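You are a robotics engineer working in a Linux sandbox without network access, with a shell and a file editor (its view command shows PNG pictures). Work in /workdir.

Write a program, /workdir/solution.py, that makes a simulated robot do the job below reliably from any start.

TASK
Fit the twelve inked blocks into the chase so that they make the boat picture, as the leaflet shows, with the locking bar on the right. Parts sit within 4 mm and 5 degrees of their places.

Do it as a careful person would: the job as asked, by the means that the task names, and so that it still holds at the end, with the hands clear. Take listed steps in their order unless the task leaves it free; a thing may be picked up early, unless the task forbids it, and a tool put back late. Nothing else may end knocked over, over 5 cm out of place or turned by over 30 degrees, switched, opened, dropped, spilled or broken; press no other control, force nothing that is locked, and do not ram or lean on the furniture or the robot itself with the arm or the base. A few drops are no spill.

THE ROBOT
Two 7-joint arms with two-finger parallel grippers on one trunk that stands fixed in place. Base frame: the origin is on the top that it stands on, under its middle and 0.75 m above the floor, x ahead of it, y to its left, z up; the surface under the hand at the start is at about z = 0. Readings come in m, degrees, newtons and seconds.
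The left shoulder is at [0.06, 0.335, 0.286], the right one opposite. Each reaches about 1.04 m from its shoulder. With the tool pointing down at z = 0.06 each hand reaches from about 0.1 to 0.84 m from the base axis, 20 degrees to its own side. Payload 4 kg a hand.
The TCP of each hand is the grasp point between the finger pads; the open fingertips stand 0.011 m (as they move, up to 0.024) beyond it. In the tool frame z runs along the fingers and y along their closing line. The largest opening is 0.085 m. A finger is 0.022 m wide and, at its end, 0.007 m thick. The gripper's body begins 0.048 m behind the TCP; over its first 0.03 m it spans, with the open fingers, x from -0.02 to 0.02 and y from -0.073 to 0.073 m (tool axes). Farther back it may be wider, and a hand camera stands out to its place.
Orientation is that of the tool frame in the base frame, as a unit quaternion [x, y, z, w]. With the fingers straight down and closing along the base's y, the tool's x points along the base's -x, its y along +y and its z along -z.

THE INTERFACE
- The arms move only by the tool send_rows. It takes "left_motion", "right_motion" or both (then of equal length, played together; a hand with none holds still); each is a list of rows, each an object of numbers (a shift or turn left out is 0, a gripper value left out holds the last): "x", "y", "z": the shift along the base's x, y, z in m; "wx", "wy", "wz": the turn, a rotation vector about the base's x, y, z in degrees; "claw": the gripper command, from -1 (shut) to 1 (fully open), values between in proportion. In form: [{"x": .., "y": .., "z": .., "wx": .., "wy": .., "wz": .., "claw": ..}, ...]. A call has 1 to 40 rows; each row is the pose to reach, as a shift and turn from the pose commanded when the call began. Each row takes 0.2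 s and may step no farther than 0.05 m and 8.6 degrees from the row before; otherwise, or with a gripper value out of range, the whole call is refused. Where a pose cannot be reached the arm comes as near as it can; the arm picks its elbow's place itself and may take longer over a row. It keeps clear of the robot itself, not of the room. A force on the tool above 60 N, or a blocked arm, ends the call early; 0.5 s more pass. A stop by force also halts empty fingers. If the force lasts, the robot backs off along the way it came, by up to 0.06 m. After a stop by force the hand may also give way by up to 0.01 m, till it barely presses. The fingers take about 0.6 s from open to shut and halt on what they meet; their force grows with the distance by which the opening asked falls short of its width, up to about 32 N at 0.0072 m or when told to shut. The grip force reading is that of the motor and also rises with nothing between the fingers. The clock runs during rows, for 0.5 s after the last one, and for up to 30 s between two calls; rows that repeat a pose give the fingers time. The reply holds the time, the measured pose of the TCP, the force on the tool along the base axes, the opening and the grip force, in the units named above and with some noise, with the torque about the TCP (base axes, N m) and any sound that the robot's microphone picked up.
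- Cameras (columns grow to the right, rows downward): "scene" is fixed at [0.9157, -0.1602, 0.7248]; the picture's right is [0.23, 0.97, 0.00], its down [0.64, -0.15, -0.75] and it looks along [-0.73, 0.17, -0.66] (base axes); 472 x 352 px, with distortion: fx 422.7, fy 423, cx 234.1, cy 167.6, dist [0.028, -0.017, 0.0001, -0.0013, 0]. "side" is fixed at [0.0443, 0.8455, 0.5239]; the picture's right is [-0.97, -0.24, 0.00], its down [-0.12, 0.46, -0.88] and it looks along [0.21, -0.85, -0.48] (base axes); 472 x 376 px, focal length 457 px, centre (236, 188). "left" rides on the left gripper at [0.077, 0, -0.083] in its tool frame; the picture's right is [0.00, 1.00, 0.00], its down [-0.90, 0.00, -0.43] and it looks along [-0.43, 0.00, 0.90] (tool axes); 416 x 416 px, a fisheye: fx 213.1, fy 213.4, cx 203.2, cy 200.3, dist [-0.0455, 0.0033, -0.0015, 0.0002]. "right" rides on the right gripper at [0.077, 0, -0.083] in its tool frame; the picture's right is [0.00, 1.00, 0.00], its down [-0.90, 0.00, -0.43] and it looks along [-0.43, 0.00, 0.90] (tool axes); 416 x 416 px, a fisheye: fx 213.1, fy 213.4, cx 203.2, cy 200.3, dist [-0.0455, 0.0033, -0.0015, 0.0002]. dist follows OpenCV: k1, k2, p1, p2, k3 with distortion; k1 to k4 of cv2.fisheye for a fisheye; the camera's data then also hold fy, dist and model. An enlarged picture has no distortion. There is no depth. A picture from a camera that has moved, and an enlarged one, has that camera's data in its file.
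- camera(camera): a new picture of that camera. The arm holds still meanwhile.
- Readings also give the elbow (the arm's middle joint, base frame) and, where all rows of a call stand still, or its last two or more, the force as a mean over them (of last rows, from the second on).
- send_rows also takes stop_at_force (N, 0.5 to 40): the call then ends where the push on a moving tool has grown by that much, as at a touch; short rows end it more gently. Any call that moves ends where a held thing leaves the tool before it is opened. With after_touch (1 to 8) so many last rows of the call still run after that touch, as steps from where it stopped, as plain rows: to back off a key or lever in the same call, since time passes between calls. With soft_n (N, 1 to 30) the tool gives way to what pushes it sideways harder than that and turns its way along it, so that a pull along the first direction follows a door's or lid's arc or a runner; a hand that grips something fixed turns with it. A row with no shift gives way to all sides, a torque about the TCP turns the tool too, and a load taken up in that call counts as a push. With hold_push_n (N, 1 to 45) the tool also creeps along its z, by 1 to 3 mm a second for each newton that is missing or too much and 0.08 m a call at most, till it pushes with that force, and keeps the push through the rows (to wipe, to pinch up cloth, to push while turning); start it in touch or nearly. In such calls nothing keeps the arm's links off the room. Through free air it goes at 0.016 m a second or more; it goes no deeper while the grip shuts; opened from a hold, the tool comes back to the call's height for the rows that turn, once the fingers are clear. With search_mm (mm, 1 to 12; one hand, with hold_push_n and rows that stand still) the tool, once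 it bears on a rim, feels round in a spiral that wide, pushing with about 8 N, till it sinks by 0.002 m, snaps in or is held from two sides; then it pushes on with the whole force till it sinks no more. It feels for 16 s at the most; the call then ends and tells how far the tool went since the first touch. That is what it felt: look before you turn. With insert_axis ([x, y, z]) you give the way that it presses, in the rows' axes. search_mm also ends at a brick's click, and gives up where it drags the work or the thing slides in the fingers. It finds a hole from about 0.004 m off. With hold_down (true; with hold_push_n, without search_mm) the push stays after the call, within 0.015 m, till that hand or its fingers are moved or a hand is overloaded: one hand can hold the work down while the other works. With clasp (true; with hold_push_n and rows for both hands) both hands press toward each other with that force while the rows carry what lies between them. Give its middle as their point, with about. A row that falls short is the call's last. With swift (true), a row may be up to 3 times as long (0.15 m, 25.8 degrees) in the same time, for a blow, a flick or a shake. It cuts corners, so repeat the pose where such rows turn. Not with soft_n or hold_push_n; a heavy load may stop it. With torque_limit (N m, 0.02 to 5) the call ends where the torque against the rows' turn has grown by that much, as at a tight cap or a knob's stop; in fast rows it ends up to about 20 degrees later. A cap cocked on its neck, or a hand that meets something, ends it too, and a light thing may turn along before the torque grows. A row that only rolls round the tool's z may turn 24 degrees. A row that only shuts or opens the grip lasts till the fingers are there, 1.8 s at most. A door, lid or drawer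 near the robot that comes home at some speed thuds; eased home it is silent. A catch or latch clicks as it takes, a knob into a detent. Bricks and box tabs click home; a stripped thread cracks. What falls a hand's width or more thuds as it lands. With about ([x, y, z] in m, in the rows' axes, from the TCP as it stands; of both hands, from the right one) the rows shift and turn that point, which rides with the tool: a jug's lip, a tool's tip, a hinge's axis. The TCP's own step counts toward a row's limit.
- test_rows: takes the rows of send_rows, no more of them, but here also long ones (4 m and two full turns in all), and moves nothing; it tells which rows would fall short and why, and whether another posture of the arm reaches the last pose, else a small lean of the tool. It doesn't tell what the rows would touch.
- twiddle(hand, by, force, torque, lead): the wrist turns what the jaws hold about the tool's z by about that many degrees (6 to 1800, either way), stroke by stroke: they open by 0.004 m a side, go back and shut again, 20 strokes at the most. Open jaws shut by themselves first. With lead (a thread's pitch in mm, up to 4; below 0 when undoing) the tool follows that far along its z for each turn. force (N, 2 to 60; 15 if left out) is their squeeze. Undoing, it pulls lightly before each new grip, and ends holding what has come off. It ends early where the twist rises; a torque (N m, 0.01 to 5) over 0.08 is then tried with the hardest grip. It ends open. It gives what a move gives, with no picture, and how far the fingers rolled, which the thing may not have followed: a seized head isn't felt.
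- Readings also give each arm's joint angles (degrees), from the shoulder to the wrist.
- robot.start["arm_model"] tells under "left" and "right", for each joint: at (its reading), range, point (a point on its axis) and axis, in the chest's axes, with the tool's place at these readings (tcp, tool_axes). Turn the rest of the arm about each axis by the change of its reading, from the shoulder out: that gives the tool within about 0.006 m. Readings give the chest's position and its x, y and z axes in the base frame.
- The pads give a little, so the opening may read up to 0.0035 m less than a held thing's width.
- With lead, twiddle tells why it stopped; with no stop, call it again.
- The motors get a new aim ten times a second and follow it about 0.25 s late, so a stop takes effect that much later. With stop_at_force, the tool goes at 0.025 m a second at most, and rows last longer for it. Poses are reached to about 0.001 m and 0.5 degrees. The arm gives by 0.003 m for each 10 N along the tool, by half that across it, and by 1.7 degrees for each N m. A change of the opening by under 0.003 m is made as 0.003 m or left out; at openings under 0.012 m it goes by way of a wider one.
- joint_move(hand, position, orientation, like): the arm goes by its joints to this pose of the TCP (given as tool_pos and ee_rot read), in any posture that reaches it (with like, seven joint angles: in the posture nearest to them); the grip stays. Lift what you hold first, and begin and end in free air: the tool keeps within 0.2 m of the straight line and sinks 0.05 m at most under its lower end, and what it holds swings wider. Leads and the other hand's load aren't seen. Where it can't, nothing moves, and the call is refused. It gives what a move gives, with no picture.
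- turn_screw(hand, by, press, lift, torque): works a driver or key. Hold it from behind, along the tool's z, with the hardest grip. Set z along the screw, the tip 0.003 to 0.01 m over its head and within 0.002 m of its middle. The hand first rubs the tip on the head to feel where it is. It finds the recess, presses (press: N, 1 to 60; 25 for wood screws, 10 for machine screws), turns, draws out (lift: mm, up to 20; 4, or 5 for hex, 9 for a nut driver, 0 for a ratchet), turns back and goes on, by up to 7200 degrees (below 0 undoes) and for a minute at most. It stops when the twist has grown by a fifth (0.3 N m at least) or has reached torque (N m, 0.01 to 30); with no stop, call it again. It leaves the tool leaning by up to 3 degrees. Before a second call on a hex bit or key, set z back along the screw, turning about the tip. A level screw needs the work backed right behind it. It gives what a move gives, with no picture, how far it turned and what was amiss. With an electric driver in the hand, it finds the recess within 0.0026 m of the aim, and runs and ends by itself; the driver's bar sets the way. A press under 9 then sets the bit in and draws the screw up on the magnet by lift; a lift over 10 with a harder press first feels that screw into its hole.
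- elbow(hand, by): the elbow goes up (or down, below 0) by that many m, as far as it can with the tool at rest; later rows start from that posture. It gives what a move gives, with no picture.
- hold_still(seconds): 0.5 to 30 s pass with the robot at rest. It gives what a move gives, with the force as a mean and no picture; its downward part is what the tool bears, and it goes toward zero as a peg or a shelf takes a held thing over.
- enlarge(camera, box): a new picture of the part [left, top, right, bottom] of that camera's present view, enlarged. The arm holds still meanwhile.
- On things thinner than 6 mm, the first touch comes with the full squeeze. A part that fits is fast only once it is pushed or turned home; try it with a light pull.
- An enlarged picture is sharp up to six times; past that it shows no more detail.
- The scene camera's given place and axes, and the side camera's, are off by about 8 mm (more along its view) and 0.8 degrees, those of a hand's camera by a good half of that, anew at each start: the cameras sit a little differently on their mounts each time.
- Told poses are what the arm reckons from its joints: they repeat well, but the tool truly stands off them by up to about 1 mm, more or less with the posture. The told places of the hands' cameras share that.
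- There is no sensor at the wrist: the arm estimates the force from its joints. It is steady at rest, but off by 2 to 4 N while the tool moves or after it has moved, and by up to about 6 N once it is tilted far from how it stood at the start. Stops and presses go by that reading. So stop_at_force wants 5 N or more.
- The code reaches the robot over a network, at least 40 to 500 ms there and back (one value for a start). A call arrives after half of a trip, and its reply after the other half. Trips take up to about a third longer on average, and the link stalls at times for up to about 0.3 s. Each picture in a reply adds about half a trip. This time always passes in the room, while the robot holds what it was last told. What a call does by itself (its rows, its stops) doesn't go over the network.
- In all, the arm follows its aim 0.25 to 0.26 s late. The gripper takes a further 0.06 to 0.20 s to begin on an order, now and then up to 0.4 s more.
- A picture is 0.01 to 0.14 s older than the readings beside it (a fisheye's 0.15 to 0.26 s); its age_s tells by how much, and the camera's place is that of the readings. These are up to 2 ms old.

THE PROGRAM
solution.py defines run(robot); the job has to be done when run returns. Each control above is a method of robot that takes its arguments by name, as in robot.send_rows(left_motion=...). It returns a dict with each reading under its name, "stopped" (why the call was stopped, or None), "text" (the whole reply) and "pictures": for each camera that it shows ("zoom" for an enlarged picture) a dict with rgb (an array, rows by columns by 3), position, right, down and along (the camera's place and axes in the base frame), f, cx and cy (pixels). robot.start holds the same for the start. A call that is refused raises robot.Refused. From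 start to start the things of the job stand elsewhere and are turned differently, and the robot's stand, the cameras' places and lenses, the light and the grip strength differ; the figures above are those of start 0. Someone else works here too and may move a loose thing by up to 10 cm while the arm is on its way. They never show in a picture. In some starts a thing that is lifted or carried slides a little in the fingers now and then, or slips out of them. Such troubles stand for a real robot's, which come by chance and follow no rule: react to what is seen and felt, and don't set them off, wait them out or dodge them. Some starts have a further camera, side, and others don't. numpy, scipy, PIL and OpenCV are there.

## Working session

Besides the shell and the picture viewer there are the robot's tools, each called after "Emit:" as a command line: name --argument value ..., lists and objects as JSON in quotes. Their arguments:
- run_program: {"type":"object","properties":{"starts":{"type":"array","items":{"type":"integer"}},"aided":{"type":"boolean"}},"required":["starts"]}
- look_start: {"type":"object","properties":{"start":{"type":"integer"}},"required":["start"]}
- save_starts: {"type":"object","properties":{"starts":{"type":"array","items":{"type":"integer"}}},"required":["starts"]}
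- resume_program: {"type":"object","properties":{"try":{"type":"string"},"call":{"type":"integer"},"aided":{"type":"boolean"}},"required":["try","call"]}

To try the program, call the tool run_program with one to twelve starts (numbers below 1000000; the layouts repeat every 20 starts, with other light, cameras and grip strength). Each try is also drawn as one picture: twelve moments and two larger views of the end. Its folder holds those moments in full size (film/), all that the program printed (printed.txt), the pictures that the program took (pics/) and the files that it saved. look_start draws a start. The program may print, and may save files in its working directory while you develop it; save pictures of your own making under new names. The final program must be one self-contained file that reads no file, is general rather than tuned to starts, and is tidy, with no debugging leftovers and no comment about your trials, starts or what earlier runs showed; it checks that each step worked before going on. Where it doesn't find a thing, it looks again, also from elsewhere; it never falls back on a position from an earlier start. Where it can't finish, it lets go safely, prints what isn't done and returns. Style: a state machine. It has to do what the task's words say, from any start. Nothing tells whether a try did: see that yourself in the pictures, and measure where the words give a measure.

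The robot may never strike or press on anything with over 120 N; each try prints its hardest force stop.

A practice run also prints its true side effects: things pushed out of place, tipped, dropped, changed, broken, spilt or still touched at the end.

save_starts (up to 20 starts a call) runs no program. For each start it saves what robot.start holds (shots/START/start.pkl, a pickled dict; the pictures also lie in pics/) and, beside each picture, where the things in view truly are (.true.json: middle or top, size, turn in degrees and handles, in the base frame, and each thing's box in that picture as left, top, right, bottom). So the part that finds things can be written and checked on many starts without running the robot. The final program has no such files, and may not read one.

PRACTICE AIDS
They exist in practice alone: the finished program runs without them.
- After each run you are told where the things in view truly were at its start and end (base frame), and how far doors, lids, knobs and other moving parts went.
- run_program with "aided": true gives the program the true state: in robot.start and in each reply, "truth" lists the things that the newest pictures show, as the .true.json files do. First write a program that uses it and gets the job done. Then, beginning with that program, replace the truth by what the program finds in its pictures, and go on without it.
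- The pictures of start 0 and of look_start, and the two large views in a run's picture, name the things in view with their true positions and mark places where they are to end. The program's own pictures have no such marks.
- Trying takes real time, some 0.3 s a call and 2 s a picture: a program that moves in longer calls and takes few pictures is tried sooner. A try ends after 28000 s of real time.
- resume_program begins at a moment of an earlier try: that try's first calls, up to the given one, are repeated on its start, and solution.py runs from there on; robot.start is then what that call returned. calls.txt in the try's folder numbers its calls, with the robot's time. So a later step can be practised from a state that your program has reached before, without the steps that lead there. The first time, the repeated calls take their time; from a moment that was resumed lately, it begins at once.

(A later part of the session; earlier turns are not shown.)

Emit:
run_program --starts '[0,1,2,3,5,6,9,11]' --aided true

```text
start 0: the program ran to its end; ended at 1004 s after 532 calls; force stops 0; side effects: none; picture: runs/009_start0/film.png
truly, at the start (base frame, m): hull block middle [0.402, 0.31, 0.023], turned 170.0 degrees; sea block middle [0.318, -0.294, 0.023], turned 42.0 degrees; wake block middle [0.304, 0.413, 0.023], turned 89.0 degrees; dawn sky block middle [0.414, -0.329, 0.023], turned -166.0 degrees; headland block middle [0.153, -0.174, 0.019], turned -35.0 degrees; jib block middle [0.298, 0.225, 0.023], turned -70.0 degrees; locking bar middle [0.386, 0.081, 0.022], turned -176.0 degrees; sail block middle [0.213, 0.204, 0.023], turned -105.0 degrees; hill block middle [0.406, -0.132, 0.023], turned -80.0 degrees; cloud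 block middle [0.217, 0.33, 0.023], turned -10.0 degrees; topsail block middle [0.321, -0.178, 0.023], turned 168.0 degrees; sun block middle [0.405, 0.203, 0.023], turned -49.0 degrees; gull block middle [0.187, -0.344, 0.023], turned 11.0 degrees; woodcut leaflet middle [0.58, 0.077, 0.133], turned -93.0 degrees; woodcut board middle [0.305, 0.02, 0.006], turned -90.0 degrees; printing chase middle [0.275, 0.02, 0.019], turned -90.0 degrees
truly, at the end (base frame, m): hull block middle [0.227, 0.031, 0.027], turned -90.0 degrees; sea block middle [0.227, 0.092, 0.027], turned -90.0 degrees; wake block middle [0.227, -0.033, 0.027], turned -90.0 degrees; dawn sky block middle [0.319, 0.06, 0.027], turned -91.0 degrees; headland block middle [0.273, 0.087, 0.027], turned -90.0 degrees; jib block middle [0.273, 0.053, 0.027], turned -90.0 degrees; locking bar middle [0.405, 0.083, 0.019], turned 180.0 degrees; sail block middle [0.273, 0.004, 0.027], turned -90.0 degrees; hill block middle [0.274, -0.029, 0.027], turned -91.0 degrees; cloud block middle [0.319, 0.098, 0.027], turned -91.0 degrees; topsail block middle [0.384, 0.087, 0.035], turned 91.0 degrees; sun block middle [0.405, 0.203, 0.023], turned -49.0 degrees; gull block middle [0.187, -0.344, 0.023], turned 11.0 degrees; napkin middle [0.562, 0.427, 0.018], its own corners [[0.598, 0.461, 0.001], [0.642, 0.378, 0.001], [0.567, 0.5, 0.001], [0.527, 0.52, 0.001]], 22% lying open
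8 notes; ['Not done: topsail, gull, sun, locking bar'] real 1314

start 1: the program ran to its end; ended at 821 s after 415 calls; force stops 0; side effects: none; picture: runs/009_start1/film.png
truly, at the start (base frame, m): hull block middle [0.359, 0.355, 0.023], turned 55.0 degrees; sea block middle [0.303, -0.348, 0.023], turned 82.0 degrees; wake block middle [0.322, 0.476, 0.02], turned -163.0 degrees; dawn sky block middle [0.383, -0.364, 0.023], turned -172.0 degrees; headland block middle [0.208, -0.179, 0.023], turned 66.0 degrees; jib block middle [0.298, 0.225, 0.023], turned -70.0 degrees; locking bar middle [0.405, 0.02, 0.022], turned 0.0 degrees; sail block middle [0.214, 0.204, 0.023], turned -105.0 degrees; hill block middle [0.403, -0.149, 0.023], turned 164.0 degrees; cloud block middle [0.217, 0.33, 0.023], turned -10.0 degrees; topsail block middle [0.299, -0.17, 0.023], turned -170.0 degrees; sun block middle [0.376, 0.229, 0.023], turned -88.0 degrees; gull block middle [0.195, -0.318, 0.023], turned 101.0 degrees; woodcut leaflet middle [0.575, 0.0, 0.133], turned -92.0 degrees; napkin middle [0.562, 0.427, 0.018], its own corners [[0.598, 0.461, 0.001], [0.642, 0.378, 0.001], [0.567, 0.5, 0.001], [0.527, 0.52, 0.001]], 22% lying open; woodcut board middle [0.305, 0.02, 0.006], turned -90.0 degrees
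truly, at the end (base frame, m): hull block middle [0.227, 0.031, 0.027], turned -90.0 degrees; sea block middle [0.227, 0.092, 0.027], turned -90.0 degrees; wake block middle [0.227, -0.031, 0.027], turned -90.0 degrees; dawn sky block middle [0.122, -0.004, 0.011], turned -14.0 degrees; headland block middle [0.273, 0.086, 0.027], turned -90.0 degrees; jib block middle [0.273, 0.052, 0.027], turned -91.0 degrees; locking bar middle [0.405, 0.02, 0.022], turned 0.0 degrees; sail block middle [0.273, 0.002, 0.027], turned -90.0 degrees; hill block middle [0.273, -0.031, 0.027], turned -90.0 degrees; cloud block middle [0.319, 0.094, 0.027], turned -91.0 degrees; topsail block middle [0.298, -0.171, 0.023], turned -170.0 degrees; sun block middle [0.376, 0.229, 0.023], turned -88.0 degrees; gull block middle [0.195, -0.318, 0.023], turned 101.0 degrees; napkin middle [0.562, 0.427, 0.018], its own corners [[0.598, 0.461, 0.001], [0.642, 0.378, 0.001], [0.567, 0.5, 0.001], [0.527, 0.52, 0.001]], 22% lying open
1 notes; ['Not done: dawn sky, topsail, gull, sun, locking bar'] real 1033

start 2: the program ran to its end; ended at 1057 s after 499 calls; force stops 0; side effects: none; picture: runs/009_start2/film.png
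truly, at the start (base frame, m): hull block middle [0.34, 0.299, 0.023], turned -82.0 degrees; sea block middle [0.304, -0.349, 0.023], turned 103.0 degrees; wake block middle [0.249, 0.325, 0.023], turned 80.0 degrees; dawn sky block middle [0.363, -0.428, 0.023], turned -147.0 degrees; headland block middle [0.112, -0.207, 0.021], turned 17.0 degrees; jib block middle [0.27, 0.183, 0.023], turned -162.0 degrees; locking bar middle [0.349, -0.064, 0.022], turned 180.0 degrees; sail block middle [0.164, 0.154, 0.023], turned -105.0 degrees; hill block middle [0.35, -0.227, 0.023], turned -108.0 degrees; cloud block middle [0.167, 0.28, 0.023], turned -10.0 degrees; topsail block middle [0.249, -0.22, 0.023], turned -170.0 degrees; sun block middle [0.37, 0.085, 0.023], turned 176.0 degrees; gull block middle [0.159, -0.432, 0.023], turned 132.0 degrees; woodcut leaflet middle [0.525, 0.065, 0.133], turned -87.0 degrees; napkin middle [0.512, 0.377, 0.018], its own corners [[0.548, 0.411, 0.001], [0.592, 0.328, 0.001], [0.517, 0.45, 0.001], [0.477, 0.47, 0.001]], 22% lying open; woodcut board middle [0.255, -0.03, 0.006], turned -90.0 degrees
truly, at the end (base frame, m): hull block middle [0.177, -0.019, 0.027], turned -90.0 degrees; sea block middle [0.177, 0.042, 0.027], turned -90.0 degrees; wake block middle [0.177, -0.08, 0.027], turned -90.0 degrees; dawn sky block middle [0.27, 0.012, 0.027], turned -89.0 degrees; headland block middle [0.223, 0.037, 0.027], turned -90.0 degrees; jib block middle [0.223, 0.003, 0.027], turned -90.0 degrees; locking bar middle [0.224, -0.117, 0.026], turned 90.0 degrees; sail block middle [0.223, -0.045, 0.027], turned -90.0 degrees; hill block middle [0.223, -0.079, 0.027], turned -90.0 degrees; cloud block middle [0.27,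 0.048, 0.027], turned -89.0 degrees; topsail block middle [0.269, -0.021, 0.027], turned -90.0 degrees; sun block middle [0.27, -0.089, 0.027], turned -90.0 degrees; gull block middle [0.269, -0.051, 0.027], turned -90.0 degrees; napkin middle [0.512, 0.377, 0.018], its own corners [[0.548, 0.411, 0.001], [0.592, 0.328, 0.001], [0.517, 0.45, 0.001], [0.477, 0.47, 0.001]], 22% lying open
20 notes; ['All parts are in the chase.'] real 1361

start 3: the program ran to its end; ended at 388 s after 241 calls; force stops 0; side effects: none; picture: runs/009_start3/film.png
truly, at the start (base frame, m): hull block middle [0.39, 0.449, 0.023], turned -82.0 degrees; sea block middle [0.305, -0.253, 0.023], turned 48.0 degrees; wake block middle [0.307, 0.513, 0.023], turned 47.0 degrees; dawn sky block middle [0.388, -0.25, 0.023], turned -85.0 degrees; headland block middle [0.119, -0.076, 0.011], turned -161.0 degrees; jib block middle [0.298, 0.325, 0.023], turned -70.0 degrees; locking bar middle [0.426, 0.063, 0.022], turned 8.0 degrees; sail block middle [0.214, 0.304, 0.023], turned -105.0 degrees; hill block middle [0.388, -0.069, 0.023], turned -75.0 degrees; cloud block middle [0.217, 0.43, 0.023], turned -10.0 degrees; topsail block middle [0.299, -0.07, 0.023], turned -170.0 degrees; sun block middle [0.407, 0.271, 0.023], turned 20.0 degrees; gull block middle [0.207, -0.227, 0.023], turned 8.0 degrees; napkin middle [0.562, 0.527, 0.018], its own corners [[0.598, 0.561, 0.001], [0.642, 0.478, 0.001], [0.567, 0.6, 0.001], [0.527, 0.62, 0.001]], 22% lying open; printing chase middle [0.275, 0.12, 0.019], turned -90.0 degrees; woodcut board middle [0.305, 0.12, 0.006], turned -90.0 degrees
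truly, at the end (base frame, m): hull block middle [0.378, 0.421, 0.023], turned -90.0 degrees; sea block middle [0.228, 0.191, 0.027], turned -89.0 degrees; wake block middle [0.307, 0.513, 0.023], turned 47.0 degrees; dawn sky block middle [0.388, -0.25, 0.023], turned -85.0 degrees; headland block middle [0.119, -0.076, 0.011], turned -161.0 degrees; jib block middle [0.298, 0.325, 0.023], turned -70.0 degrees; locking bar middle [0.426, 0.063, 0.022], turned 8.0 degrees; sail block middle [0.214, 0.304, 0.023], turned -105.0 degrees; hill block middle [0.388, -0.069, 0.023], turned -75.0 degrees; cloud block middle [0.217, 0.43, 0.023], turned -10.0 degrees; topsail block middle [0.299, -0.07, 0.023], turned -170.0 degrees; sun block middle [0.407, 0.271, 0.023], turned 20.0 degrees; gull block middle [0.207, -0.227, 0.023], turned 8.0 degrees; napkin middle [0.562, 0.527, 0.018], its own corners [[0.598, 0.561, 0.001], [0.642, 0.478, 0.001], [0.567, 0.6, 0.001], [0.527, 0.62, 0.001]], 22% lying open
2 notes; ['Not done: hull, wake, headland, jib, sail, hill, cloud, dawn sky, topsail, gull, sun, locking bar'] real 453

start 5: the program ran to its end; ended at 927 s after 486 calls; force stops 0; side effects: none; picture: runs/009_start5/film.png
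truly, at the start (base frame, m): hull block middle [0.39, 0.299, 0.023], turned -82.0 degrees; sea block middle [0.352, -0.401, 0.023], turned 118.0 degrees; wake block middle [0.305, 0.354, 0.023], turned -7.0 degrees; dawn sky block middle [0.449, -0.396, 0.02], turned 89.0 degrees; headland block middle [0.178, -0.215, 0.023], turned 14.0 degrees; jib block middle [0.298, 0.175, 0.023], turned -70.0 degrees; locking bar middle [0.405, -0.03, 0.022], turned 0.0 degrees; sail block middle [0.214, 0.154, 0.023], turned -105.0 degrees; hill block middle [0.403, -0.205, 0.023], turned -142.0 degrees; cloud block middle [0.217, 0.28, 0.023], turned -10.0 degrees; topsail block middle [0.299, -0.22, 0.023], turned -170.0 degrees; sun block middle [0.409, 0.176, 0.023], turned -85.0 degrees; gull block middle [0.18, -0.314, 0.023], turned -141.0 degrees; woodcut leaflet middle [0.578, -0.06, 0.133], turned -95.0 degrees; woodcut board middle [0.305, -0.03, 0.006], turned -90.0 degrees; printing chase middle [0.275, -0.03, 0.019], turned -90.0 degrees
truly, at the end (base frame, m): hull block middle [0.227, -0.019, 0.027], turned -90.0 degrees; sea block middle [0.227, 0.042, 0.027], turned -90.0 degrees; wake block middle [0.227, -0.08, 0.027], turned -90.0 degrees; dawn sky block middle [0.32, 0.012, 0.027], turned -90.0 degrees; headland block middle [0.273, 0.037, 0.027], turned -90.0 degrees; jib block middle [0.273, 0.003, 0.027], turned -90.0 degrees; locking bar middle [0.274, -0.119, 0.026], turned 90.0 degrees; sail block middle [0.273, -0.047, 0.027], turned -90.0 degrees; hill block middle [0.273, -0.081, 0.027], turned -90.0 degrees; cloud block middle [0.319, 0.048, 0.027], turned -90.0 degrees; topsail block middle [0.319, -0.021, 0.027], turned -90.0 degrees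; sun block middle [0.32, -0.089, 0.027], turned -90.0 degrees; gull block middle [0.32, -0.051, 0.027], turned -90.0 degrees; napkin middle [0.562, 0.377, 0.018], its own corners [[0.598, 0.411, 0.001], [0.642, 0.328, 0.001], [0.567, 0.45, 0.001], [0.527, 0.47, 0.001]], 22% lying open
10 notes; ['All parts are in the chase.'] real 1219

start 6: the program ran to its end; ended at 401 s after 246 calls; force stops 0; side effects: none; picture: runs/009_start6/film.png
truly, at the start (base frame, m): hull block middle [0.332, 0.441, 0.023], turned -33.0 degrees; sea block middle [0.308, -0.194, 0.023], turned 37.0 degrees; wake block middle [0.28, 0.553, 0.023], turned -136.0 degrees; dawn sky block middle [0.418, -0.265, 0.023], turned -56.0 degrees; headland block middle [0.144, -0.096, 0.017], turned 76.0 degrees; jib block middle [0.313, 0.341, 0.023], turned -14.0 degrees; locking bar middle [0.405, 0.12, 0.022], turned 0.0 degrees; sail block middle [0.214, 0.304, 0.023], turned -105.0 degrees; hill block middle [0.388, -0.069, 0.023], turned -75.0 degrees; cloud block middle [0.217, 0.43, 0.023], turned -10.0 degrees; topsail block middle [0.299, -0.07, 0.023], turned -170.0 degrees; sun block middle [0.386, 0.312, 0.023], turned -115.0 degrees; gull block middle [0.136, -0.212, 0.017], turned 35.0 degrees; napkin middle [0.562, 0.527, 0.018], its own corners [[0.598, 0.561, 0.001], [0.642, 0.478, 0.001], [0.567, 0.6, 0.001], [0.527, 0.62, 0.001]], 22% lying open; woodcut leaflet middle [0.575, 0.059, 0.133], turned -91.0 degrees; printing chase middle [0.275, 0.12, 0.019], turned -90.0 degrees
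truly, at the end (base frame, m): hull block middle [0.379, 0.449, 0.023], turned -90.0 degrees; sea block middle [0.228, 0.191, 0.027], turned -90.0 degrees; wake block middle [0.28, 0.553, 0.023], turned -136.0 degrees; dawn sky block middle [0.418, -0.265, 0.023], turned -56.0 degrees; headland block middle [0.143, -0.096, 0.016], turned 76.0 degrees; jib block middle [0.314, 0.345, 0.023], turned -22.0 degrees; locking bar middle [0.405, 0.12, 0.022], turned 0.0 degrees; sail block middle [0.214, 0.304, 0.023], turned -105.0 degrees; hill block middle [0.388, -0.069, 0.023], turned -75.0 degrees; cloud block middle [0.217, 0.43, 0.023], turned -10.0 degrees; topsail block middle [0.299, -0.07, 0.023], turned -170.0 degrees; sun block middle [0.386, 0.312, 0.023], turned -115.0 degrees; gull block middle [0.135, -0.212, 0.016], turned 34.0 degrees; napkin middle [0.562, 0.527, 0.018], its own corners [[0.598, 0.561, 0.001], [0.642, 0.478, 0.001], [0.567, 0.6, 0.001], [0.527, 0.62, 0.001]], 22% lying open
0 notes; ['Not done: hull, wake, headland, jib, sail, hill, cloud, dawn sky, topsail, gull, sun, locking bar'] real 474

start 9: the program ran to its end; ended at 1577 s after 686 calls; force stops 0; side effects: none; picture: runs/009_start9/film.png
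truly, at the start (base frame, m): hull block middle [0.399, 0.309, 0.023], turned -54.0 degrees; sea block middle [0.3, -0.309, 0.023], turned -71.0 degrees; wake block middle [0.289, 0.351, 0.023], turned -108.0 degrees; dawn sky block middle [0.429, -0.386, 0.023], turned -2.0 degrees; headland block middle [0.179, -0.197, 0.023], turned 171.0 degrees; jib block middle [0.306, 0.242, 0.023], turned -86.0 degrees; locking bar middle [0.405, 0.02, 0.022], turned 0.0 degrees; sail block middle [0.214, 0.204, 0.023], turned -105.0 degrees; hill block middle [0.403, -0.185, 0.023], turned -147.0 degrees; cloud block middle [0.217, 0.33, 0.023], turned -10.0 degrees; topsail block middle [0.299, -0.17, 0.023], turned -170.0 degrees; sun block middle [0.434, 0.142, 0.023], turned 93.0 degrees; gull block middle [0.185, -0.328, 0.023], turned -160.0 degrees; woodcut leaflet middle [0.592, -0.003, 0.133], turned -91.0 degrees; woodcut board middle [0.305, 0.02, 0.006], turned -90.0 degrees; printing chase middle [0.275, 0.02, 0.019], turned -90.0 degrees
truly, at the end (base frame, m): hull block middle [0.227, 0.031, 0.027], turned -90.0 degrees; sea block middle [0.227, 0.092, 0.027], turned -90.0 degrees; wake block middle [0.227, -0.031, 0.027], turned -90.0 degrees; dawn sky block middle [0.319, 0.06, 0.027], turned -90.0 degrees; headland block middle [0.273, 0.087, 0.027], turned -90.0 degrees; jib block middle [0.273, 0.053, 0.027], turned -90.0 degrees; locking bar middle [0.419, 0.02, 0.019], turned -1.0 degrees; sail block middle [0.273, 0.005, 0.027], turned -90.0 degrees; hill block middle [0.273, -0.03, 0.027], turned -89.0 degrees; cloud block middle [0.319, 0.097, 0.027], turned -90.0 degrees; topsail block middle [0.319, 0.027, 0.027], turned -90.0 degrees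; sun block middle [0.434, 0.142, 0.023], turned 93.0 degrees; gull block middle [0.388, 0.051, 0.023], turned 9.0 degrees; napkin middle [0.562, 0.427, 0.018], its own corners [[0.598, 0.461, 0.001], [0.642, 0.378, 0.001], [0.567, 0.5, 0.001], [0.527, 0.52, 0.001]], 22% lying open
61 notes; ['Not done: gull, sun, locking bar'] real 1794

start 11: the program ran to its end; ended at 358 s after 217 calls; force stops 0; side effects: none; picture: runs/009_start11/film.png
truly, at the start (base frame, m): hull block middle [0.39, 0.449, 0.023], turned -82.0 degrees; sea block middle [0.324, -0.251, 0.023], turned 143.0 degrees; wake block middle [0.299, 0.475, 0.023], turned 80.0 degrees; dawn sky block middle [0.447, -0.251, 0.021], turned 161.0 degrees; headland block middle [0.187, -0.089, 0.023], turned -69.0 degrees; jib block middle [0.36, 0.332, 0.023], turned -31.0 degrees; locking bar middle [0.405, 0.12, 0.022], turned 0.0 degrees; sail block middle [0.214, 0.304, 0.023], turned -105.0 degrees; hill block middle [0.42, -0.066, 0.023], turned -54.0 degrees; cloud block middle [0.217, 0.43, 0.023], turned -10.0 degrees; topsail block middle [0.299, -0.07, 0.023], turned -170.0 degrees; sun block middle [0.437, 0.231, 0.023], turned -89.0 degrees; gull block middle [0.156, -0.207, 0.019], turned 58.0 degrees; woodcut leaflet middle [0.578, 0.099, 0.133], turned -91.0 degrees; napkin middle [0.562, 0.527, 0.018], its own corners [[0.598, 0.561, 0.001], [0.642, 0.478, 0.001], [0.567, 0.6, 0.001], [0.527, 0.62, 0.001]], 22% lying open; printing chase middle [0.275, 0.12, 0.019], turned -90.0 degrees
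truly, at the end (base frame, m): hull block middle [0.38, 0.419, 0.023], turned -90.0 degrees; sea block middle [0.227, 0.191, 0.027], turned -90.0 degrees; wake block middle [0.299, 0.475, 0.023], turned 80.0 degrees; dawn sky block middle [0.449, -0.251, 0.02], turned 163.0 degrees; headland block middle [0.187, -0.089, 0.023], turned -69.0 degrees; jib block middle [0.36, 0.332, 0.023], turned -31.0 degrees; locking bar middle [0.405, 0.12, 0.022], turned 0.0 degrees; sail block middle [0.214, 0.304, 0.023], turned -105.0 degrees; hill block middle [0.42, -0.066, 0.023], turned -54.0 degrees; cloud block middle [0.217, 0.43, 0.023], turned -10.0 degrees; topsail block middle [0.299, -0.07, 0.023], turned -170.0 degrees; sun block middle [0.437, 0.231, 0.023], turned -89.0 degrees; gull block middle [0.155, -0.208, 0.019], turned 58.0 degrees; napkin middle [0.562, 0.527, 0.018], its own corners [[0.598, 0.561, 0.001], [0.642, 0.478, 0.001], [0.567, 0.6, 0.001], [0.527, 0.62, 0.001]], 22% lying open
1 notes; ['Not done: hull, wake, headland, jib, sail, hill, cloud, dawn sky, topsail, gull, sun, locking bar'] real 426
```

```bash
cd /workdir; for s in 3 6 11; do echo == $s; grep -v -e ' lag ' runs/009_start$s/dev.txt | sed -n '/hull/,$p' | grep -v survey | cut -c1-210 | head -16; done
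```

```text
== 3
   86 #15 r plan [sea] -> APPROACH rest 0 grasp [ 306.3 -251.3   43.8  -11.    10.1 -132.6] goal [ 321.4 -185.3   44.1   15.     0.  -269.9] tw 30 goal tw -119 roll 0 w 43.7 open 58 q[5, 10, 54]
   90 #16 r approach [sea] -> GRASP merit 0.94 tilt 0 at [ 302.6 -257.3   33.6] err [-0.9 -0.6 -0.4 -0.3  0. ] q[48, 29, 31]
   97 #16 r grasp [sea] -> SET_DOWN  q[48, 28, 31]
  106 #16 r set_down [sea] -> CHOOSE  q[50, 27, 51]
  106 #16 r plan [sea] -> APPROACH rest None grasp [ 321.  -179.8   50.6   -0.2    0.3  -89.6] goal [228.2 194.7  54.6   0.    0.  -90.2] tw 61 goal tw 18 roll 0 w 43.7 open 58 q[50, 27, 51]
  113 #17 r approach [sea] -> GRASP merit 0.97 tilt 0 at [ 319.6 -180.9   33.6] err [-0.  -0.6 -0.4  0.1  0. ] q[43, 24, 17]
  120 #17 r grasp [sea] -> CARRY  q[44, 21, 19]
      STOP stopped in row 5 (right hand): the held thing left the tool; the comma
  !! sea: stopped in row 5 (right hand): the held thing left the tool
  124 #17 r recover [sea] -> LOCATE  q[50, 14, 14]
  128 #18 r locate [sea] -> CHOOSE merit 0.95 tilt 0 at [ 284.1 -127.3   33.6] err [-0.9 -0.3 -0.4 -0.2  0. ] q[65, 19, 27]
  128 #18 r plan [sea] -> APPROACH rest None grasp [ 285.3 -127.7   50.6    0.     0.  -109.2] goal [228.2 194.7  54.6   0.    0.  -90.2] tw 29 goal tw 18 roll 0 w 43.7 open 58 q[65, 19, 27]
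  134 #19 r approach [sea] -> GRASP merit 0.97 tilt 0 at [ 284.3 -127.9   33.6] err [-0.6 -0.8 -0.4 -0.1  0. ] q[52, 24, 14]
  140 #19 r grasp [sea] -> CARRY  q[54, 22, 16]
  143 #21 r carry [sea] -> SEAT depth 5.7 vs plan [ 0.   0.   0.4 -0.7  0.  -1.1] err [-0.7 -0.1 -0.2 -1.3  0.8] chase [274.8 119.4 -90.3] q[79, 45, 12]
  154 #21 r seat [sea] -> CHECK  q[79, 43, 12]
== 6
   88 #15 r plan [sea] -> APPROACH rest None grasp [ 304.5 -197.    51.     0.     0.  -143.5] goal [ 228.1  194.2   55.     0.     0.  -270.1] tw 8 goal tw -162 roll 0 w 43.7 open 58 q[5, 10, 54]
   92 #16 r approach [sea] -> GRASP merit 0.98 tilt 0 at [ 304.7 -197.6   34. ] err [-1.1 -0.3 -0.  -0.3  0. ] q[51, 23, 28]
   99 #16 r grasp [sea] -> CARRY  q[53, 21, 31]
  ## practice drop of sea lean 30 at [307.1 276.2  66. ]
  117 #17 l locate [sea] -> CHOOSE merit 0.98 tilt 0 at [301.3 285.7  34. ] err [-0.9 -0.3  0.  -0.2  0. ] q[11, 11, 0]
  117 #17 l plan [sea] -> APPROACH rest 0 grasp [301.1 280.1  43.7  14.9   1.2  94.8] goal [ 252.7 -151.2   43.7    2.6  -14.8    9.8] tw -74 goal tw -102 roll 0 w 47.4 open 61 q[11, 11, 0]
  124 #18 l approach [sea] -> GRASP merit 0.98 tilt 0 at [300.7 286.3  34. ] err [-1.4  0.3  0.  -0.   0. ] q[23, 24, -6]
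  130 #18 l grasp [sea] -> SET_DOWN  q[21, 23, -7]
  139 #18 l set_down [sea] -> CHOOSE  q[60, 45, -29]
  147 #18 r plan [sea] -> APPROACH rest None grasp [ 259.7 -150.8   50.8    0.1    0.1  -90.1] goal [228.1 194.2  55.    0.    0.  -90.1] tw 48 goal tw 18 roll 0 w 43.7 open 58 q[10, 11, 61]
  152 #19 r approach [sea] -> GRASP merit 0.96 tilt 0 at [ 258.1 -152.3   34. ] err [-0.7 -1.1 -0.  -0.6  0. ] q[60, 21, 23]
  158 #19 r grasp [sea] -> CARRY  q[62, 19, 26]
  162 #21 r carry [sea] -> SEAT depth 5.2 vs plan [ 0.7 -0.8 -0.2 -0.8 -0.  -0.7] err [-1.3 -1.5  0.  -0.7  0.5] chase [274.8 119.2 -90.2] q[87, 46, 26]
  172 #21 r seat [sea] -> CHECK  q[88, 45, 27]
  172 #22 r check [sea] -> CHOOSE merit 0.98 tilt 0 at [226.  194.4  38. ] err [-0.7 -0.3 -0.   0.1  0. ] OFF [-0.3 -0.6  0.   0.   0.   0.2] q[88, 45, 27]
  178 #22 l plan [hull] -> APPROACH rest 0 grasp [329.8 441.7  45.    0.    0.  146.6] goal [379.1 448.9  45.   -0.   -0.   89.8] tw -56 goal tw -111 roll 0 w 43.7 open 58 q[-30, 8, 10]
== 11
   89 #15 r plan [sea] -> APPROACH rest None grasp [ 326.8 -253.3   51.     0.     0.  -216.9] goal [228.8 194.4  55.    0.    0.  -90.2] tw -53 goal tw 18 roll 0 w 43.7 open 58 q[-2, 9, 43]
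   93 #16 r approach [sea] -> GRASP merit 0.99 tilt 0 at [ 327.7 -251.4   33.9] err [-0.1  0.8 -0.1 -0.2  0. ] q[43, 24, 35]
  100 #16 r grasp [sea] -> CARRY  q[46, 21, 38]
  105 #18 r carry [sea] -> SEAT depth 5.4 vs plan [ 0.8 -0.   0.4  0.   0.  -0.1] err [ 0.  -1.  -0.1 -0.1  0.1] chase [275.7 119.1 -90.2] q[73, 44, 3]
  115 #18 r seat [sea] -> CHECK  q[73, 44, 2]
  115 #19 r check [sea] -> CHOOSE merit 0.94 tilt 0 at [226.5 194.7  37.9] err [-0.2 -1.  -0.1 -0.3  0. ] OFF [-0.6 -1.2  0.   0.   0.  -0.1] q[73, 44, 2]
  122 #19 l plan [hull] -> APPROACH rest 0 grasp [392.  450.9  45.    0.    0.  278.1] goal [380.4 418.7  45.   -0.   -0.  269.8] tw 78 goal tw 74 roll 0 w 43.7 open 58 q[-11, 8, 33]
  127 #20 l approach [hull] -> GRASP merit 0.96 tilt 0 at [393.2 449.   34. ] err [ 1.8 -1.1 -0.   0.   0. ] q[11, 32, 44]
  134 #20 l grasp [hull] -> SET_DOWN  q[12, 31, 45]
  141 #20 l set_down [hull] -> CHOOSE  q[17, 29, 44]
  141 #20 l plan [hull] -> APPROACH rest 0 grasp [380.5 418.7  45.    0.   -0.  270.1] goal [379.4 419.6  45.   -0.3  -0.  270.1] tw 75 goal tw 74 roll 0 w 43.7 open 58 q[17, 29, 44]
  144 #21 l approach [hull] -> GRASP merit 0.97 tilt 0 at [383.4 418.7  34. ] err [ 1.9 -1.2 -0.   0.2  0. ] q[16, 30, 43]
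  150 #21 l grasp [hull] -> SET_DOWN  q[16, 29, 43]
  157 #21 l set_down [hull] -> CHOOSE  q[17, 29, 44]
  157 #21 l plan [hull] -> APPROACH rest 0 grasp [379.2 419.6  45.    0.   -0.2 270.6] goal [379.4 419.5  45.   -0.2  -0.  270.1] tw 75 goal tw 74 roll 0 w 43.7 open 58 q[17, 29, 44]
  159 #22 l approach [hull] -> GRASP merit 0.97 tilt 0 at [382.2 419.2  34. ] err [ 1.7 -0.7 -0.   0.3  0. ] q[15, 30, 43]
```

```bash
cd /workdir && cat > ev.sh <<'E'
# events of a run: drops, notes, body fits, turn-overs
grep -v -e ' lag ' -e survey -e STOP runs/$1/dev.txt | grep -e '##' -e '!!' -e BODY -e locate -e 'rest [0-9]' -e drag -e TROUBLE -e TEST -e REFUSED -e JOINTMOVE | sed -e 's/  */ /g' -e 's/ q\[.*//' -e 's/ tw .* roll/ roll/' | cut -c1-${2:-170}
E
sh ev.sh 009_start0; echo; sh ev.sh 009_start1 | tail -n 32
```

```text
 ## practice drop of hull lean 0 at [211. 62. 65.8]
 BODY #24 at [228.7 35.9 25.8] share 0.79 tilt 95 err [-0.1 -1.2 0.7 0.2 -0.3]
 151 #24 l locate [hull] -> CHOOSE merit 0.88 tilt 95 at [234.4 20.1 43.1] err [-0.1 -1.2 0.7 0.2 -0.3]
 151 #24 l plan [hull] -> APPROACH rest 42 grasp [229.5 27.7 67.9 4. 2.6 212.6] goal [378.7 336.3 53.5 -47.7 -5.7 186.8] roll 0 w 22.0 open 36
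 184 #26 l locate [hull] -> CHOOSE merit 0.95 tilt 0 at [379.4 330.8 33.8] err [-0.6 -1.7 -0.2 -0.3 0. ]
 211 #30 l plan [wake] -> APPROACH rest 0 grasp [303.5 422.4 44.1 -15. 0.4 268.5] goal [352.7 402.5 44.1 15. -0. 89.8] roll 0 w 43.7 open 58
 260 #35 l plan [headland] -> APPROACH rest 0 grasp [ 141.9 -177.3 32.7 7.1 -4.8 146.2] goal [348.2 315.9 43.9 9.6 0. 90. ] roll 0 w 47.7 open 62
 295 #37 l carry [headland] TROUBLE at [279.3 101.8 88.7 0.4 -0.6 90.2] q [14.5, 30.1, -43.0, 127.0, 37.1, 35.9, 5.1]
 !! headland: stopped in row 10 (left hand): the held thing left the tool
 301 #38 l locate [headland] -> CHOOSE merit 0.98 tilt 25 at [297.3 145.9 40.3] err [-1.1 0.1 -2.8 -0.2 -0.4]
 301 #38 l plan [headland] -> APPROACH rest 0 grasp [295.9 141.3 51.7 -0. 0.2 90.7] goal [348.2 310.6 42.3 24.6 0. 90. ] roll 0 w 47.7 open 62
 ## practice drop of jib lean 60 at [323.6 99. 65.8]
 371 #45 l locate [jib] -> CHOOSE merit 0.97 tilt 15 at [325.5 48.5 45.8] err [-0.2 -1.2 2.1 -0.2 -1.1]
 371 #45 l plan [jib] -> APPROACH rest 0 grasp [329.7 50.9 57. 0.6 0. 182.9] goal [322.1 222.4 43.5 14.9 -0. 89.9] roll 0 w 47.7 open 62
 ## practice drop of sail lean 0 at [ 326.5 -133.8 66. ]
 BODY #55 at [ 319. -111.3 26. ] share 0.89 tilt 90 err [ 0.1 -0. 1.3 0. 0.4]
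 467 #55 r locate [sail] -> CHOOSE merit 0.88 tilt 90 at [ 312.9 -100.8 34.8] err [ 0.1 -0. 1.3 0. 0.4]
 467 #55 r plan [sail] -> APPROACH rest 42 grasp [ 317.8 -110.5 58.8 -0.4 -0.2 -153. ] goal [ 332.6 -293.1 50.7 33.8 34.1 -134.8] roll 0 w 22.0 open 36
 494 #57 r locate [sail] -> CHOOSE merit 0.91 tilt 0 at [ 328. -288.6 34. ] err [-0.1 -0.1 0. 0.2 0. ]
 ## practice drop of hill lean 0 at [216.6 -48.5 66. ]
 543 #63 r locate [hill] -> CHOOSE merit 0.90 tilt 0 at [215.3 -39.7 60. ] err [ 0.7 -0.9 0. 0.2 0. ]
 TEST right hand would fall short: row 6, 7, 8 (row 6: the arm would meet the robot's body; short by 0.008 m and 2.0 degrees; another posture of the arm rea
 575 #67 l plan [cloud] -> APPROACH rest 0 grasp [224. 327.6 42.5 4.3 24.6 170.1] goal [349. 340.7 42.7 25. -0. 90. ] roll 0 w 45.7 open 60
 606 #69 l carry [cloud] TROUBLE at [322.8 119.4 88.3 0.2 -0. 89.8] q [4.4, 34.0, -47.4, 123.2, 40.3, 39.8, 10.5]
 !! cloud: stopped in row 10 (left hand): the held thing left the tool
 613 #70 l locate [cloud] -> CHOOSE merit 1.00 tilt 0 at [330.5 170.6 33.8] err [-0.3 -0.4 -0.2 -0. 0. ]
 ## practice drop of topsail lean 60 at [334.6 27.9 66. ]
 696 #81 r locate [topsail] -> CHOOSE merit 0.95 tilt 37 at [373.4 82.9 50.3] err [-1.1 1. 9.5 -0.2 -3.7]
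 696 #81 r plan [topsail] -> APPROACH rest 0 grasp [370.2 81.6 65. -1.4 19.2 -85.8] goal [ 384.4 -159.6 44.8 0.5 -0. -270.1] roll -18 w 45.7 open 66
 702 #82 r plan [topsail] -> APPROACH rest 0 grasp [372.3 79.3 53.4 -1.6 22.9 -85.9] goal [ 384.4 -160. 44.7 1.5 -0. -270.1] roll -18 w 45.7 open 66
 711 #83 r grasp [topsail] TROUBLE at [374.6 80.4 65.8 -1.5 22.6 -86.2] q [31.6, 57.8, -26.2, 69.1, 6.3, 72.6, 41.6]
 !! topsail: the fingers did not shut on it
 718 #84 r locate [topsail] -> CHOOSE merit 0.96 tilt 34 at [378.2 87.1 59.1] err [ 3.9 4.3 18.8 -0.1 -3.5]
 727 #84 l plan [topsail] -> APPROACH rest 0 grasp [380.3 86.3 70.7 -2.6 34.3 94.4] goal [324.9 230.3 44.7 1. -0. 269.9] roll 0 w 45.7 open 60
 731 #85 l plan [topsail] -> APPROACH rest 0 grasp [372.1 81.3 53.5 -1.4 21. 93.7] goal [324. 229.9 44.5 0.2 -0. 270. ] roll 18 w 45.7 open 66
 743 #86 l grasp [topsail] TROUBLE at [372.3 81.5 86.9 -1.5 20.7 93.5] q [0.4, 51.9, -50.2, 95.7, 24.9, 64.1, 29.6]
 !! topsail: stopped in row 4 (left hand): the held thing left the tool
 BODY #90 at [377. 77.7 55.1] share 0.41 tilt 40 err [-0.1 -1. 1.5 -1.2 0.9]
 BODY #93 at [364. 78.6 25.8] share 0.39 tilt 40 err [-0.1 -1.3 1.5 -0.1 0.8]
 783 #94 l locate [topsail] -> CHOOSE merit 0.98 tilt 36 at [374.7 82. 46.1] err [ 0.3 0.4 6. -0.1 -3.3]
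 783 #94 l plan [topsail] -> APPROACH rest 0 grasp [373.8 80.9 59.5 -1.5 25.6 93.4] goal [324. 229.7 44.5 0.8 -0. 270. ] roll 10 w 45.7 open 63
 791 #95 l plan [topsail] -> APPROACH rest 0 grasp [371.5 80.1 53.4 -1.1 21.4 92.8] goal [324. 229.9 44.5 0.1 -0. 270. ] roll 18 w 45.7 open 66
 802 #96 l grasp [topsail] TROUBLE at [371.5 80.5 97.2 -1.1 21.2 92.8] q [-0.5, 52.7, -53.4, 94.6, 26.4, 67.1, 28.2]
 !! topsail: stopped in row 5 (left hand): the held thing left the tool
 808 #97 l locate [topsail] -> CHOOSE merit 0.91 tilt 36 at [365.3 81.3 24.2] err [ 2.6 5.5 -22.1 -3.9 -21. ]
 !! topsail: no grip found
 820 #98 l locate [topsail] -> CHOOSE merit 0.91 tilt 38 at [365.7 81.7 24.3] err [ 3.4 6. -22. -3.5 -19.4]
 !! topsail: no grip found
 833 #98 l drag [topsail] -> CHECK
 BODY #103 at [374.9 72.5 25.8] share 0.25 tilt 92 err [-1.1 -0.7 1.5 0.3 1.7]
 BODY #107 at [402.8 107.4 25.8] share 0.20 tilt 92 err [-0.9 -0.9 1.8 0.1 2. ]
 BODY #117 at [447.4 322.3 25.8] share 0.13 tilt 164 err [ 65.6 297. -27.1 115. 74.4]
 BODY #121 at [148.5 315.2 25.8] share 0.30 tilt 141 err [-269. 231.7 -31.8 115.9 50.6]
 BODY #125 at [447.1 417.2 25.8] share 0.16 tilt 175 err [ 66.5 311.1 -42.3 116.1 84.5]
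 BODY #129 at [136.6 338.7 25.8] share 0.34 tilt 140 err [-269.8 232.1 -33.5 116.7 49.5]
 JOINTMOVE [-39.39062622363929, 15.0, 0.0, 95.0, 0.0, 70.0, 15.9] [-69.5, 11.4, -35.9, 97.5, 6.8, 73.6, 53.1]
 !! topsail: not found
 999 #133 r locate [topsail] -> FINISH {'centre': [0.384, 0.087, 0.035], 'tilt': 90}
 !! Not done: topsail, gull, sun, locking bar

 92 #15 r plan [sea] -> APPROACH rest 0 grasp [ 303.8 -346.1 44.2 -14.9 1.9 -277.4] goal [ 349.5 -255.7 44. 15. -0.1 -90.2] roll 0 w 43.7 open 58
 ## practice drop of hull lean 60 at [301.5 147.7 65.7]
 175 #22 l locate [hull] -> CHOOSE merit 0.97 tilt 18 at [295.5 103.5 43.9] err [-0.5 0.3 -0. -0.7 -1.2]
 175 #22 l plan [hull] -> APPROACH rest 0 grasp [295.5 98.6 54. 17.8 -0.2 179.4] goal [349.1 349.9 44.8 0.2 -0. 89.8] roll 0 w 43.7 open 58
 226 #27 l plan [wake] -> APPROACH rest 0 grasp [311. 490.1 37. -29.2 -8.3 195.9] goal [352.9 409.9 48.8 -0.9 0. 269.7] roll 0 w 43.7 open 58
 ## practice drop of wake lean 68 at [315.2 90.5 65.7]
 278 #30 l locate [wake] -> CHOOSE merit 1.00 tilt 0 at [302.6 40.9 37.7] err [-0.3 0.6 -0.3 -0.1 0. ]
 ## practice drop of headland lean 0 at [ 335.8 -117. 65.7]
 325 #36 l locate [headland] -> CHOOSE merit 0.99 tilt 0 at [ 335.2 -117.2 33.7] err [-0.5 0.6 -0.3 -0.8 0. ]
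 ## practice drop of jib lean 60 at [343.8 158. 65.7]
 BODY #45 at [325.9 176.6 25.7] share 0.98 tilt 179 err [-0.2 1. -0.2 -0.6 -1.2]
 418 #45 l locate [jib] -> CHOOSE merit 0.88 tilt 179 at [325.5 175.8 11.7] err [-0.2 1. -0.2 -0.6 -1.2]
 418 #45 l plan [jib] -> APPROACH rest 98 grasp [323.3 165.3 40.2 32.1 -14.1 246.4] goal [362.9 329.6 44.7 -32.4 32.6 224.8] roll 0 w 47.7 open 62
 BODY #50 at [350.6 324.7 25.7] share 0.98 tilt 92 err [-0.6 0.8 0.6 54.8 2. ]
 465 #50 l locate [jib] -> CHOOSE merit 0.88 tilt 92 at [341.9 315. 30.7] err [-0.6 0.8 0.6 54.8 2. ]
 465 #50 l plan [jib] -> APPROACH rest 42 grasp [349.3 322. 55. 1.3 -1.4 133.3] goal [350.2 338. 48.3 -48. -0.1 180.1] roll 0 w 22.0 open 36
 497 #52 l locate [jib] -> CHOOSE merit 0.97 tilt 0 at [350.5 333.8 33.7] err [-0.3 1.3 -0.3 0.1 0. ]
 ## practice drop of hill lean 68 at [336. 138.4 66. ]
 604 #62 l locate [hill] -> CHOOSE merit 0.98 tilt 0 at [319.4 202.7 33.7] err [-0.4 1.3 -0.3 0.2 0. ]
 JOINTMOVE [-39.41466830521702, 15.0, 0.0, 95.0, 0.0, 70.0, 35.6] [-55.0, 9.3, -18.2, 98.2, 3.2, 72.9, 56.6]
 TEST right hand would fall short: row 12, 13, 14 (row 12: the arm would meet the robot's body; short by 0.008 m and 1.0 degrees; another posture of the arm
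 646 #66 l plan [cloud] -> APPROACH rest 0 grasp [223.6 330. 42.4 4.6 24.6 169.4] goal [349.7 341.1 42.4 25. -0.1 89.8] roll 0 w 45.7 open 60
 ## practice drop of dawn sky lean 0 at [185. 26.9 66. ]
 BODY #76 at [123. -0.7 26. ] share 0.41 tilt 180 err [ 0.6 -0.3 0.6 -0.2 -0.3]
 BODY #80 at [83.1 93.5 26. ] share -0.63 tilt 76 err [ -41.8 91. -36.3 49.7 -103.9]
 !! dawn sky: not found
 817 #94 l locate [dawn sky] -> FINISH {'centre': [0.122, -0.004, 0.011], 'tilt': 180}
 !! Not done: dawn sky, topsail, gull, sun, locking bar
```

```bash
cd /workdir && sh ev.sh 009_start2 150 | grep -v 'rest 0' | cut -c1-150; echo; sh ev.sh 009_start5 150 | grep -v 'rest 0'
```

```text
 !! sea: not where it was
 BODY #22 at [ 334.6 -418.6 26. ] share 0.63 tilt 41 err [-0.2 0. 0.6 0.2 0.7]
 158 #22 r locate [sea] -> CHOOSE merit 0.88 tilt 41 at [ 319.7 -414.9 42. ] err [-0.2 0. 0.6 0.2 0.7]
 282 #32 l set_down [wake] TROUBLE at [332.8 262.8 83.8 25.2 -0.5 269.3] q [65.8, 34.3, 40.9, 127.6, 1.0, 37.0, -118.1]
 !! wake: stopped in row 10 (left hand): the held thing left the tool
 291 #33 l locate [wake] -> CHOOSE merit 0.99 tilt 0 at [331.1 276.1 33.9] err [-0.4 1.7 -0.1 -0.5 0. ]
 ## practice drop of sail lean 60 at [276. 58.2 66. ]
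 459 #48 r locate [sail] -> CHOOSE merit 0.90 tilt 0 at [274.3 131.6 34. ] err [0.2 1.5 0. 0.4 0. ]
 JOINTMOVE [-39.374455236651215, 15.0, 0.0, 95.0, 0.0, 70.0, 175.3] [18.0, 16.1, 74.0, 100.3, -16.0, 75.8, 80.3]
 TEST right hand would fall short: row 6, 7, 8, 9 (row 6: the arm would meet the robot's body; short by 0.046 m and 10.0 degrees; another posture of t
 563 #57 r carry [cloud] TROUBLE at [ 201.7 199.4 90.1 0.1 0.2 -218.4] q [103.3, 54.4, 55.3, 83.3, -46.7, 67.1, -79.1]
 !! cloud: stopped in row 6 (right hand): the held thing left the tool
 578 #58 l locate [cloud] -> CHOOSE merit 0.96 tilt 0 at [184.8 222.8 33.9] err [ 0.1 2.1 -0.1 0.2 0. ]
 ## practice drop of topsail lean 30 at [ 271.9 -130.5 65.9]
 688 #68 l locate [topsail] -> CHOOSE merit 0.99 tilt 25 at [ 277.1 -165.5 47. ] err [ 3.2 2.9 15.8 0.2 24.9]
 !! topsail: not yet in its place
 748 #73 r drag [topsail] -> CHECK
 !! topsail: not yet in its place
 760 #74 r drag [topsail] -> CHECK
 !! topsail: not yet in its place
 773 #75 r drag [topsail] -> CHECK
 !! topsail: not yet in its place
 !! topsail: no grip found
 785 #77 r locate [topsail] -> CHOOSE merit 0.99 tilt 4 at [265. -20.3 41.7] err [ 0.2 0.5 3.5 -0.3 3.8]
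 !! topsail: no grip found
 804 #78 r drag [topsail] -> CHECK
 !! topsail: not yet in its place
 !! topsail: no grip found
 818 #79 r drag [topsail] -> CHECK
 !! topsail: not yet in its place
 !! topsail: no grip found
 831 #80 r drag [topsail] -> CHECK
 !! topsail: not yet in its place
 !! topsail: no grip found
 844 #81 r drag [topsail] -> CHECK
 !! topsail: not yet in its place
 !! topsail: no grip found
 857 #82 r drag [topsail] -> CHECK
 !! topsail: not yet in its place
 !! topsail: no grip found
 870 #83 r drag [topsail] -> CHECK
 ## practice drop of sun lean 0 at [287.4 48. 66. ]
 953 #91 r locate [sun] -> CHOOSE merit 0.96 tilt 0 at [287.9 47.8 60. ] err [0.5 0.3 0. 0.4 0. ]
 1002 #96 l grasp [locking bar] TROUBLE at [347.7 -62.7 90.8 0. 0. 89.4] q [64.1, 38.5, 16.4, 96.1, -13.8, 47.4, 48.9]
 !! locking bar: stopped in row 6 (left hand): the held thing left the tool
 1008 #97 l locate [locking bar] -> CHOOSE merit 0.98 tilt 0 at [348.8 -62.1 31.9] err [-0.2 1.9 -0.1 0.4 0. ]
 !! All parts are in the chase.

 ## practice drop of sea lean 60 at [296.8 29.5 66.7]
 114 #17 r locate [sea] -> CHOOSE merit 1.00 tilt 12 at [281.2 49.4 46.2] err [ 2.6 2. 3. 0.7 -5. ]
 ## practice drop of hull lean 0 at [ 206.8 -174.7 65.3]
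 202 #24 r locate [hull] -> CHOOSE merit 0.99 tilt 43 at [ 199. -162.5 41.8] err [ 0.4 0.1 -1.3 -0.3 0.2]
 !! hull: no grip found
 216 #25 r locate [hull] -> CHOOSE merit 0.99 tilt 43 at [ 198.8 -162.3 41.4] err [ 0.2 0.2 -1.6 -0.3 0.5]
 !! hull: no grip found
 235 #25 r drag [hull] -> CHECK
 !! hull: not yet in its place
 !! hull: no grip found
 268 #27 l drag [hull] -> CHECK
 !! hull: not yet in its place
 !! hull: no grip found
 296 #29 l drag [hull] -> CHECK
 !! hull: not yet in its place
 JOINTMOVE [-39.40680495676824, 15.0, 0.0, 95.0, 0.0, 70.0, 30.0] [-55.0, 9.4, -18.4, 98.1, 3.2, 73.0, 56.4]
 TEST right hand would fall short: row 7, 8, 9 (row 7: joint 4 at its end (1 is at the shoulder); short by 0.008 m and 0.0 degrees; another posture of
 324 #31 l grasp [hull] TROUBLE at [ 185.5 -164.9 59.6 -8.5 -37.5 211. ] q [104.0, 46.3, 9.4, 105.0, 55.3, 39.5, -175.6]
 !! hull: the left arm did not get where it was sent
 337 #32 r locate [hull] -> CHOOSE merit 0.99 tilt 40 at [ 198.6 -162.8 40.8] err [-0.1 0.2 -2.6 -0.6 0.4]
 !! hull: no grip found
 356 #32 r drag [hull] -> CHECK
 !! hull: not yet in its place
 TEST right hand would fall short: row 4, 5 (row 4: joint 4 at its end (1 is at the shoulder); short by 0.058 m and 2.0 degrees; another posture of th
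 ## practice drop of wake lean 0 at [ 225.3 -216.5 65.3]
 BODY #44 at [ 219.6 -226.8 25.3] share 0.63 tilt 34 err [ 1.3 0.8 0.4 0.4 -0.6]
 487 #44 r locate [wake] -> CHOOSE merit 0.88 tilt 34 at [ 227.3 -225.3 45.9] err [ 1.3 0.8 0.4 0.4 -0.6]
 TEST left hand would fall short: row 12, 13, 14, 15 (row 12: the arm would meet the robot's body; short by 0.067 m and 9.0 degrees; another posture o
 ## practice drop of sun lean 0 at [ 318.9 -194.5 65.3]
 JOINTMOVE [-39.40680495676824, 15.0, 0.0, 95.0, 0.0, 70.0, 36.4] [-55.0, 9.4, -18.3, 98.1, 3.3, 73.0, 56.3]
 841 #84 r locate [sun] -> CHOOSE merit 0.97 tilt 0 at [ 323.6 -194.2 34.7] err [ 1.6 0.3 0.7 -0.1 0. ]
 917 #95 l drag [sail] -> CHECK
 !! All parts are in the chase.
```

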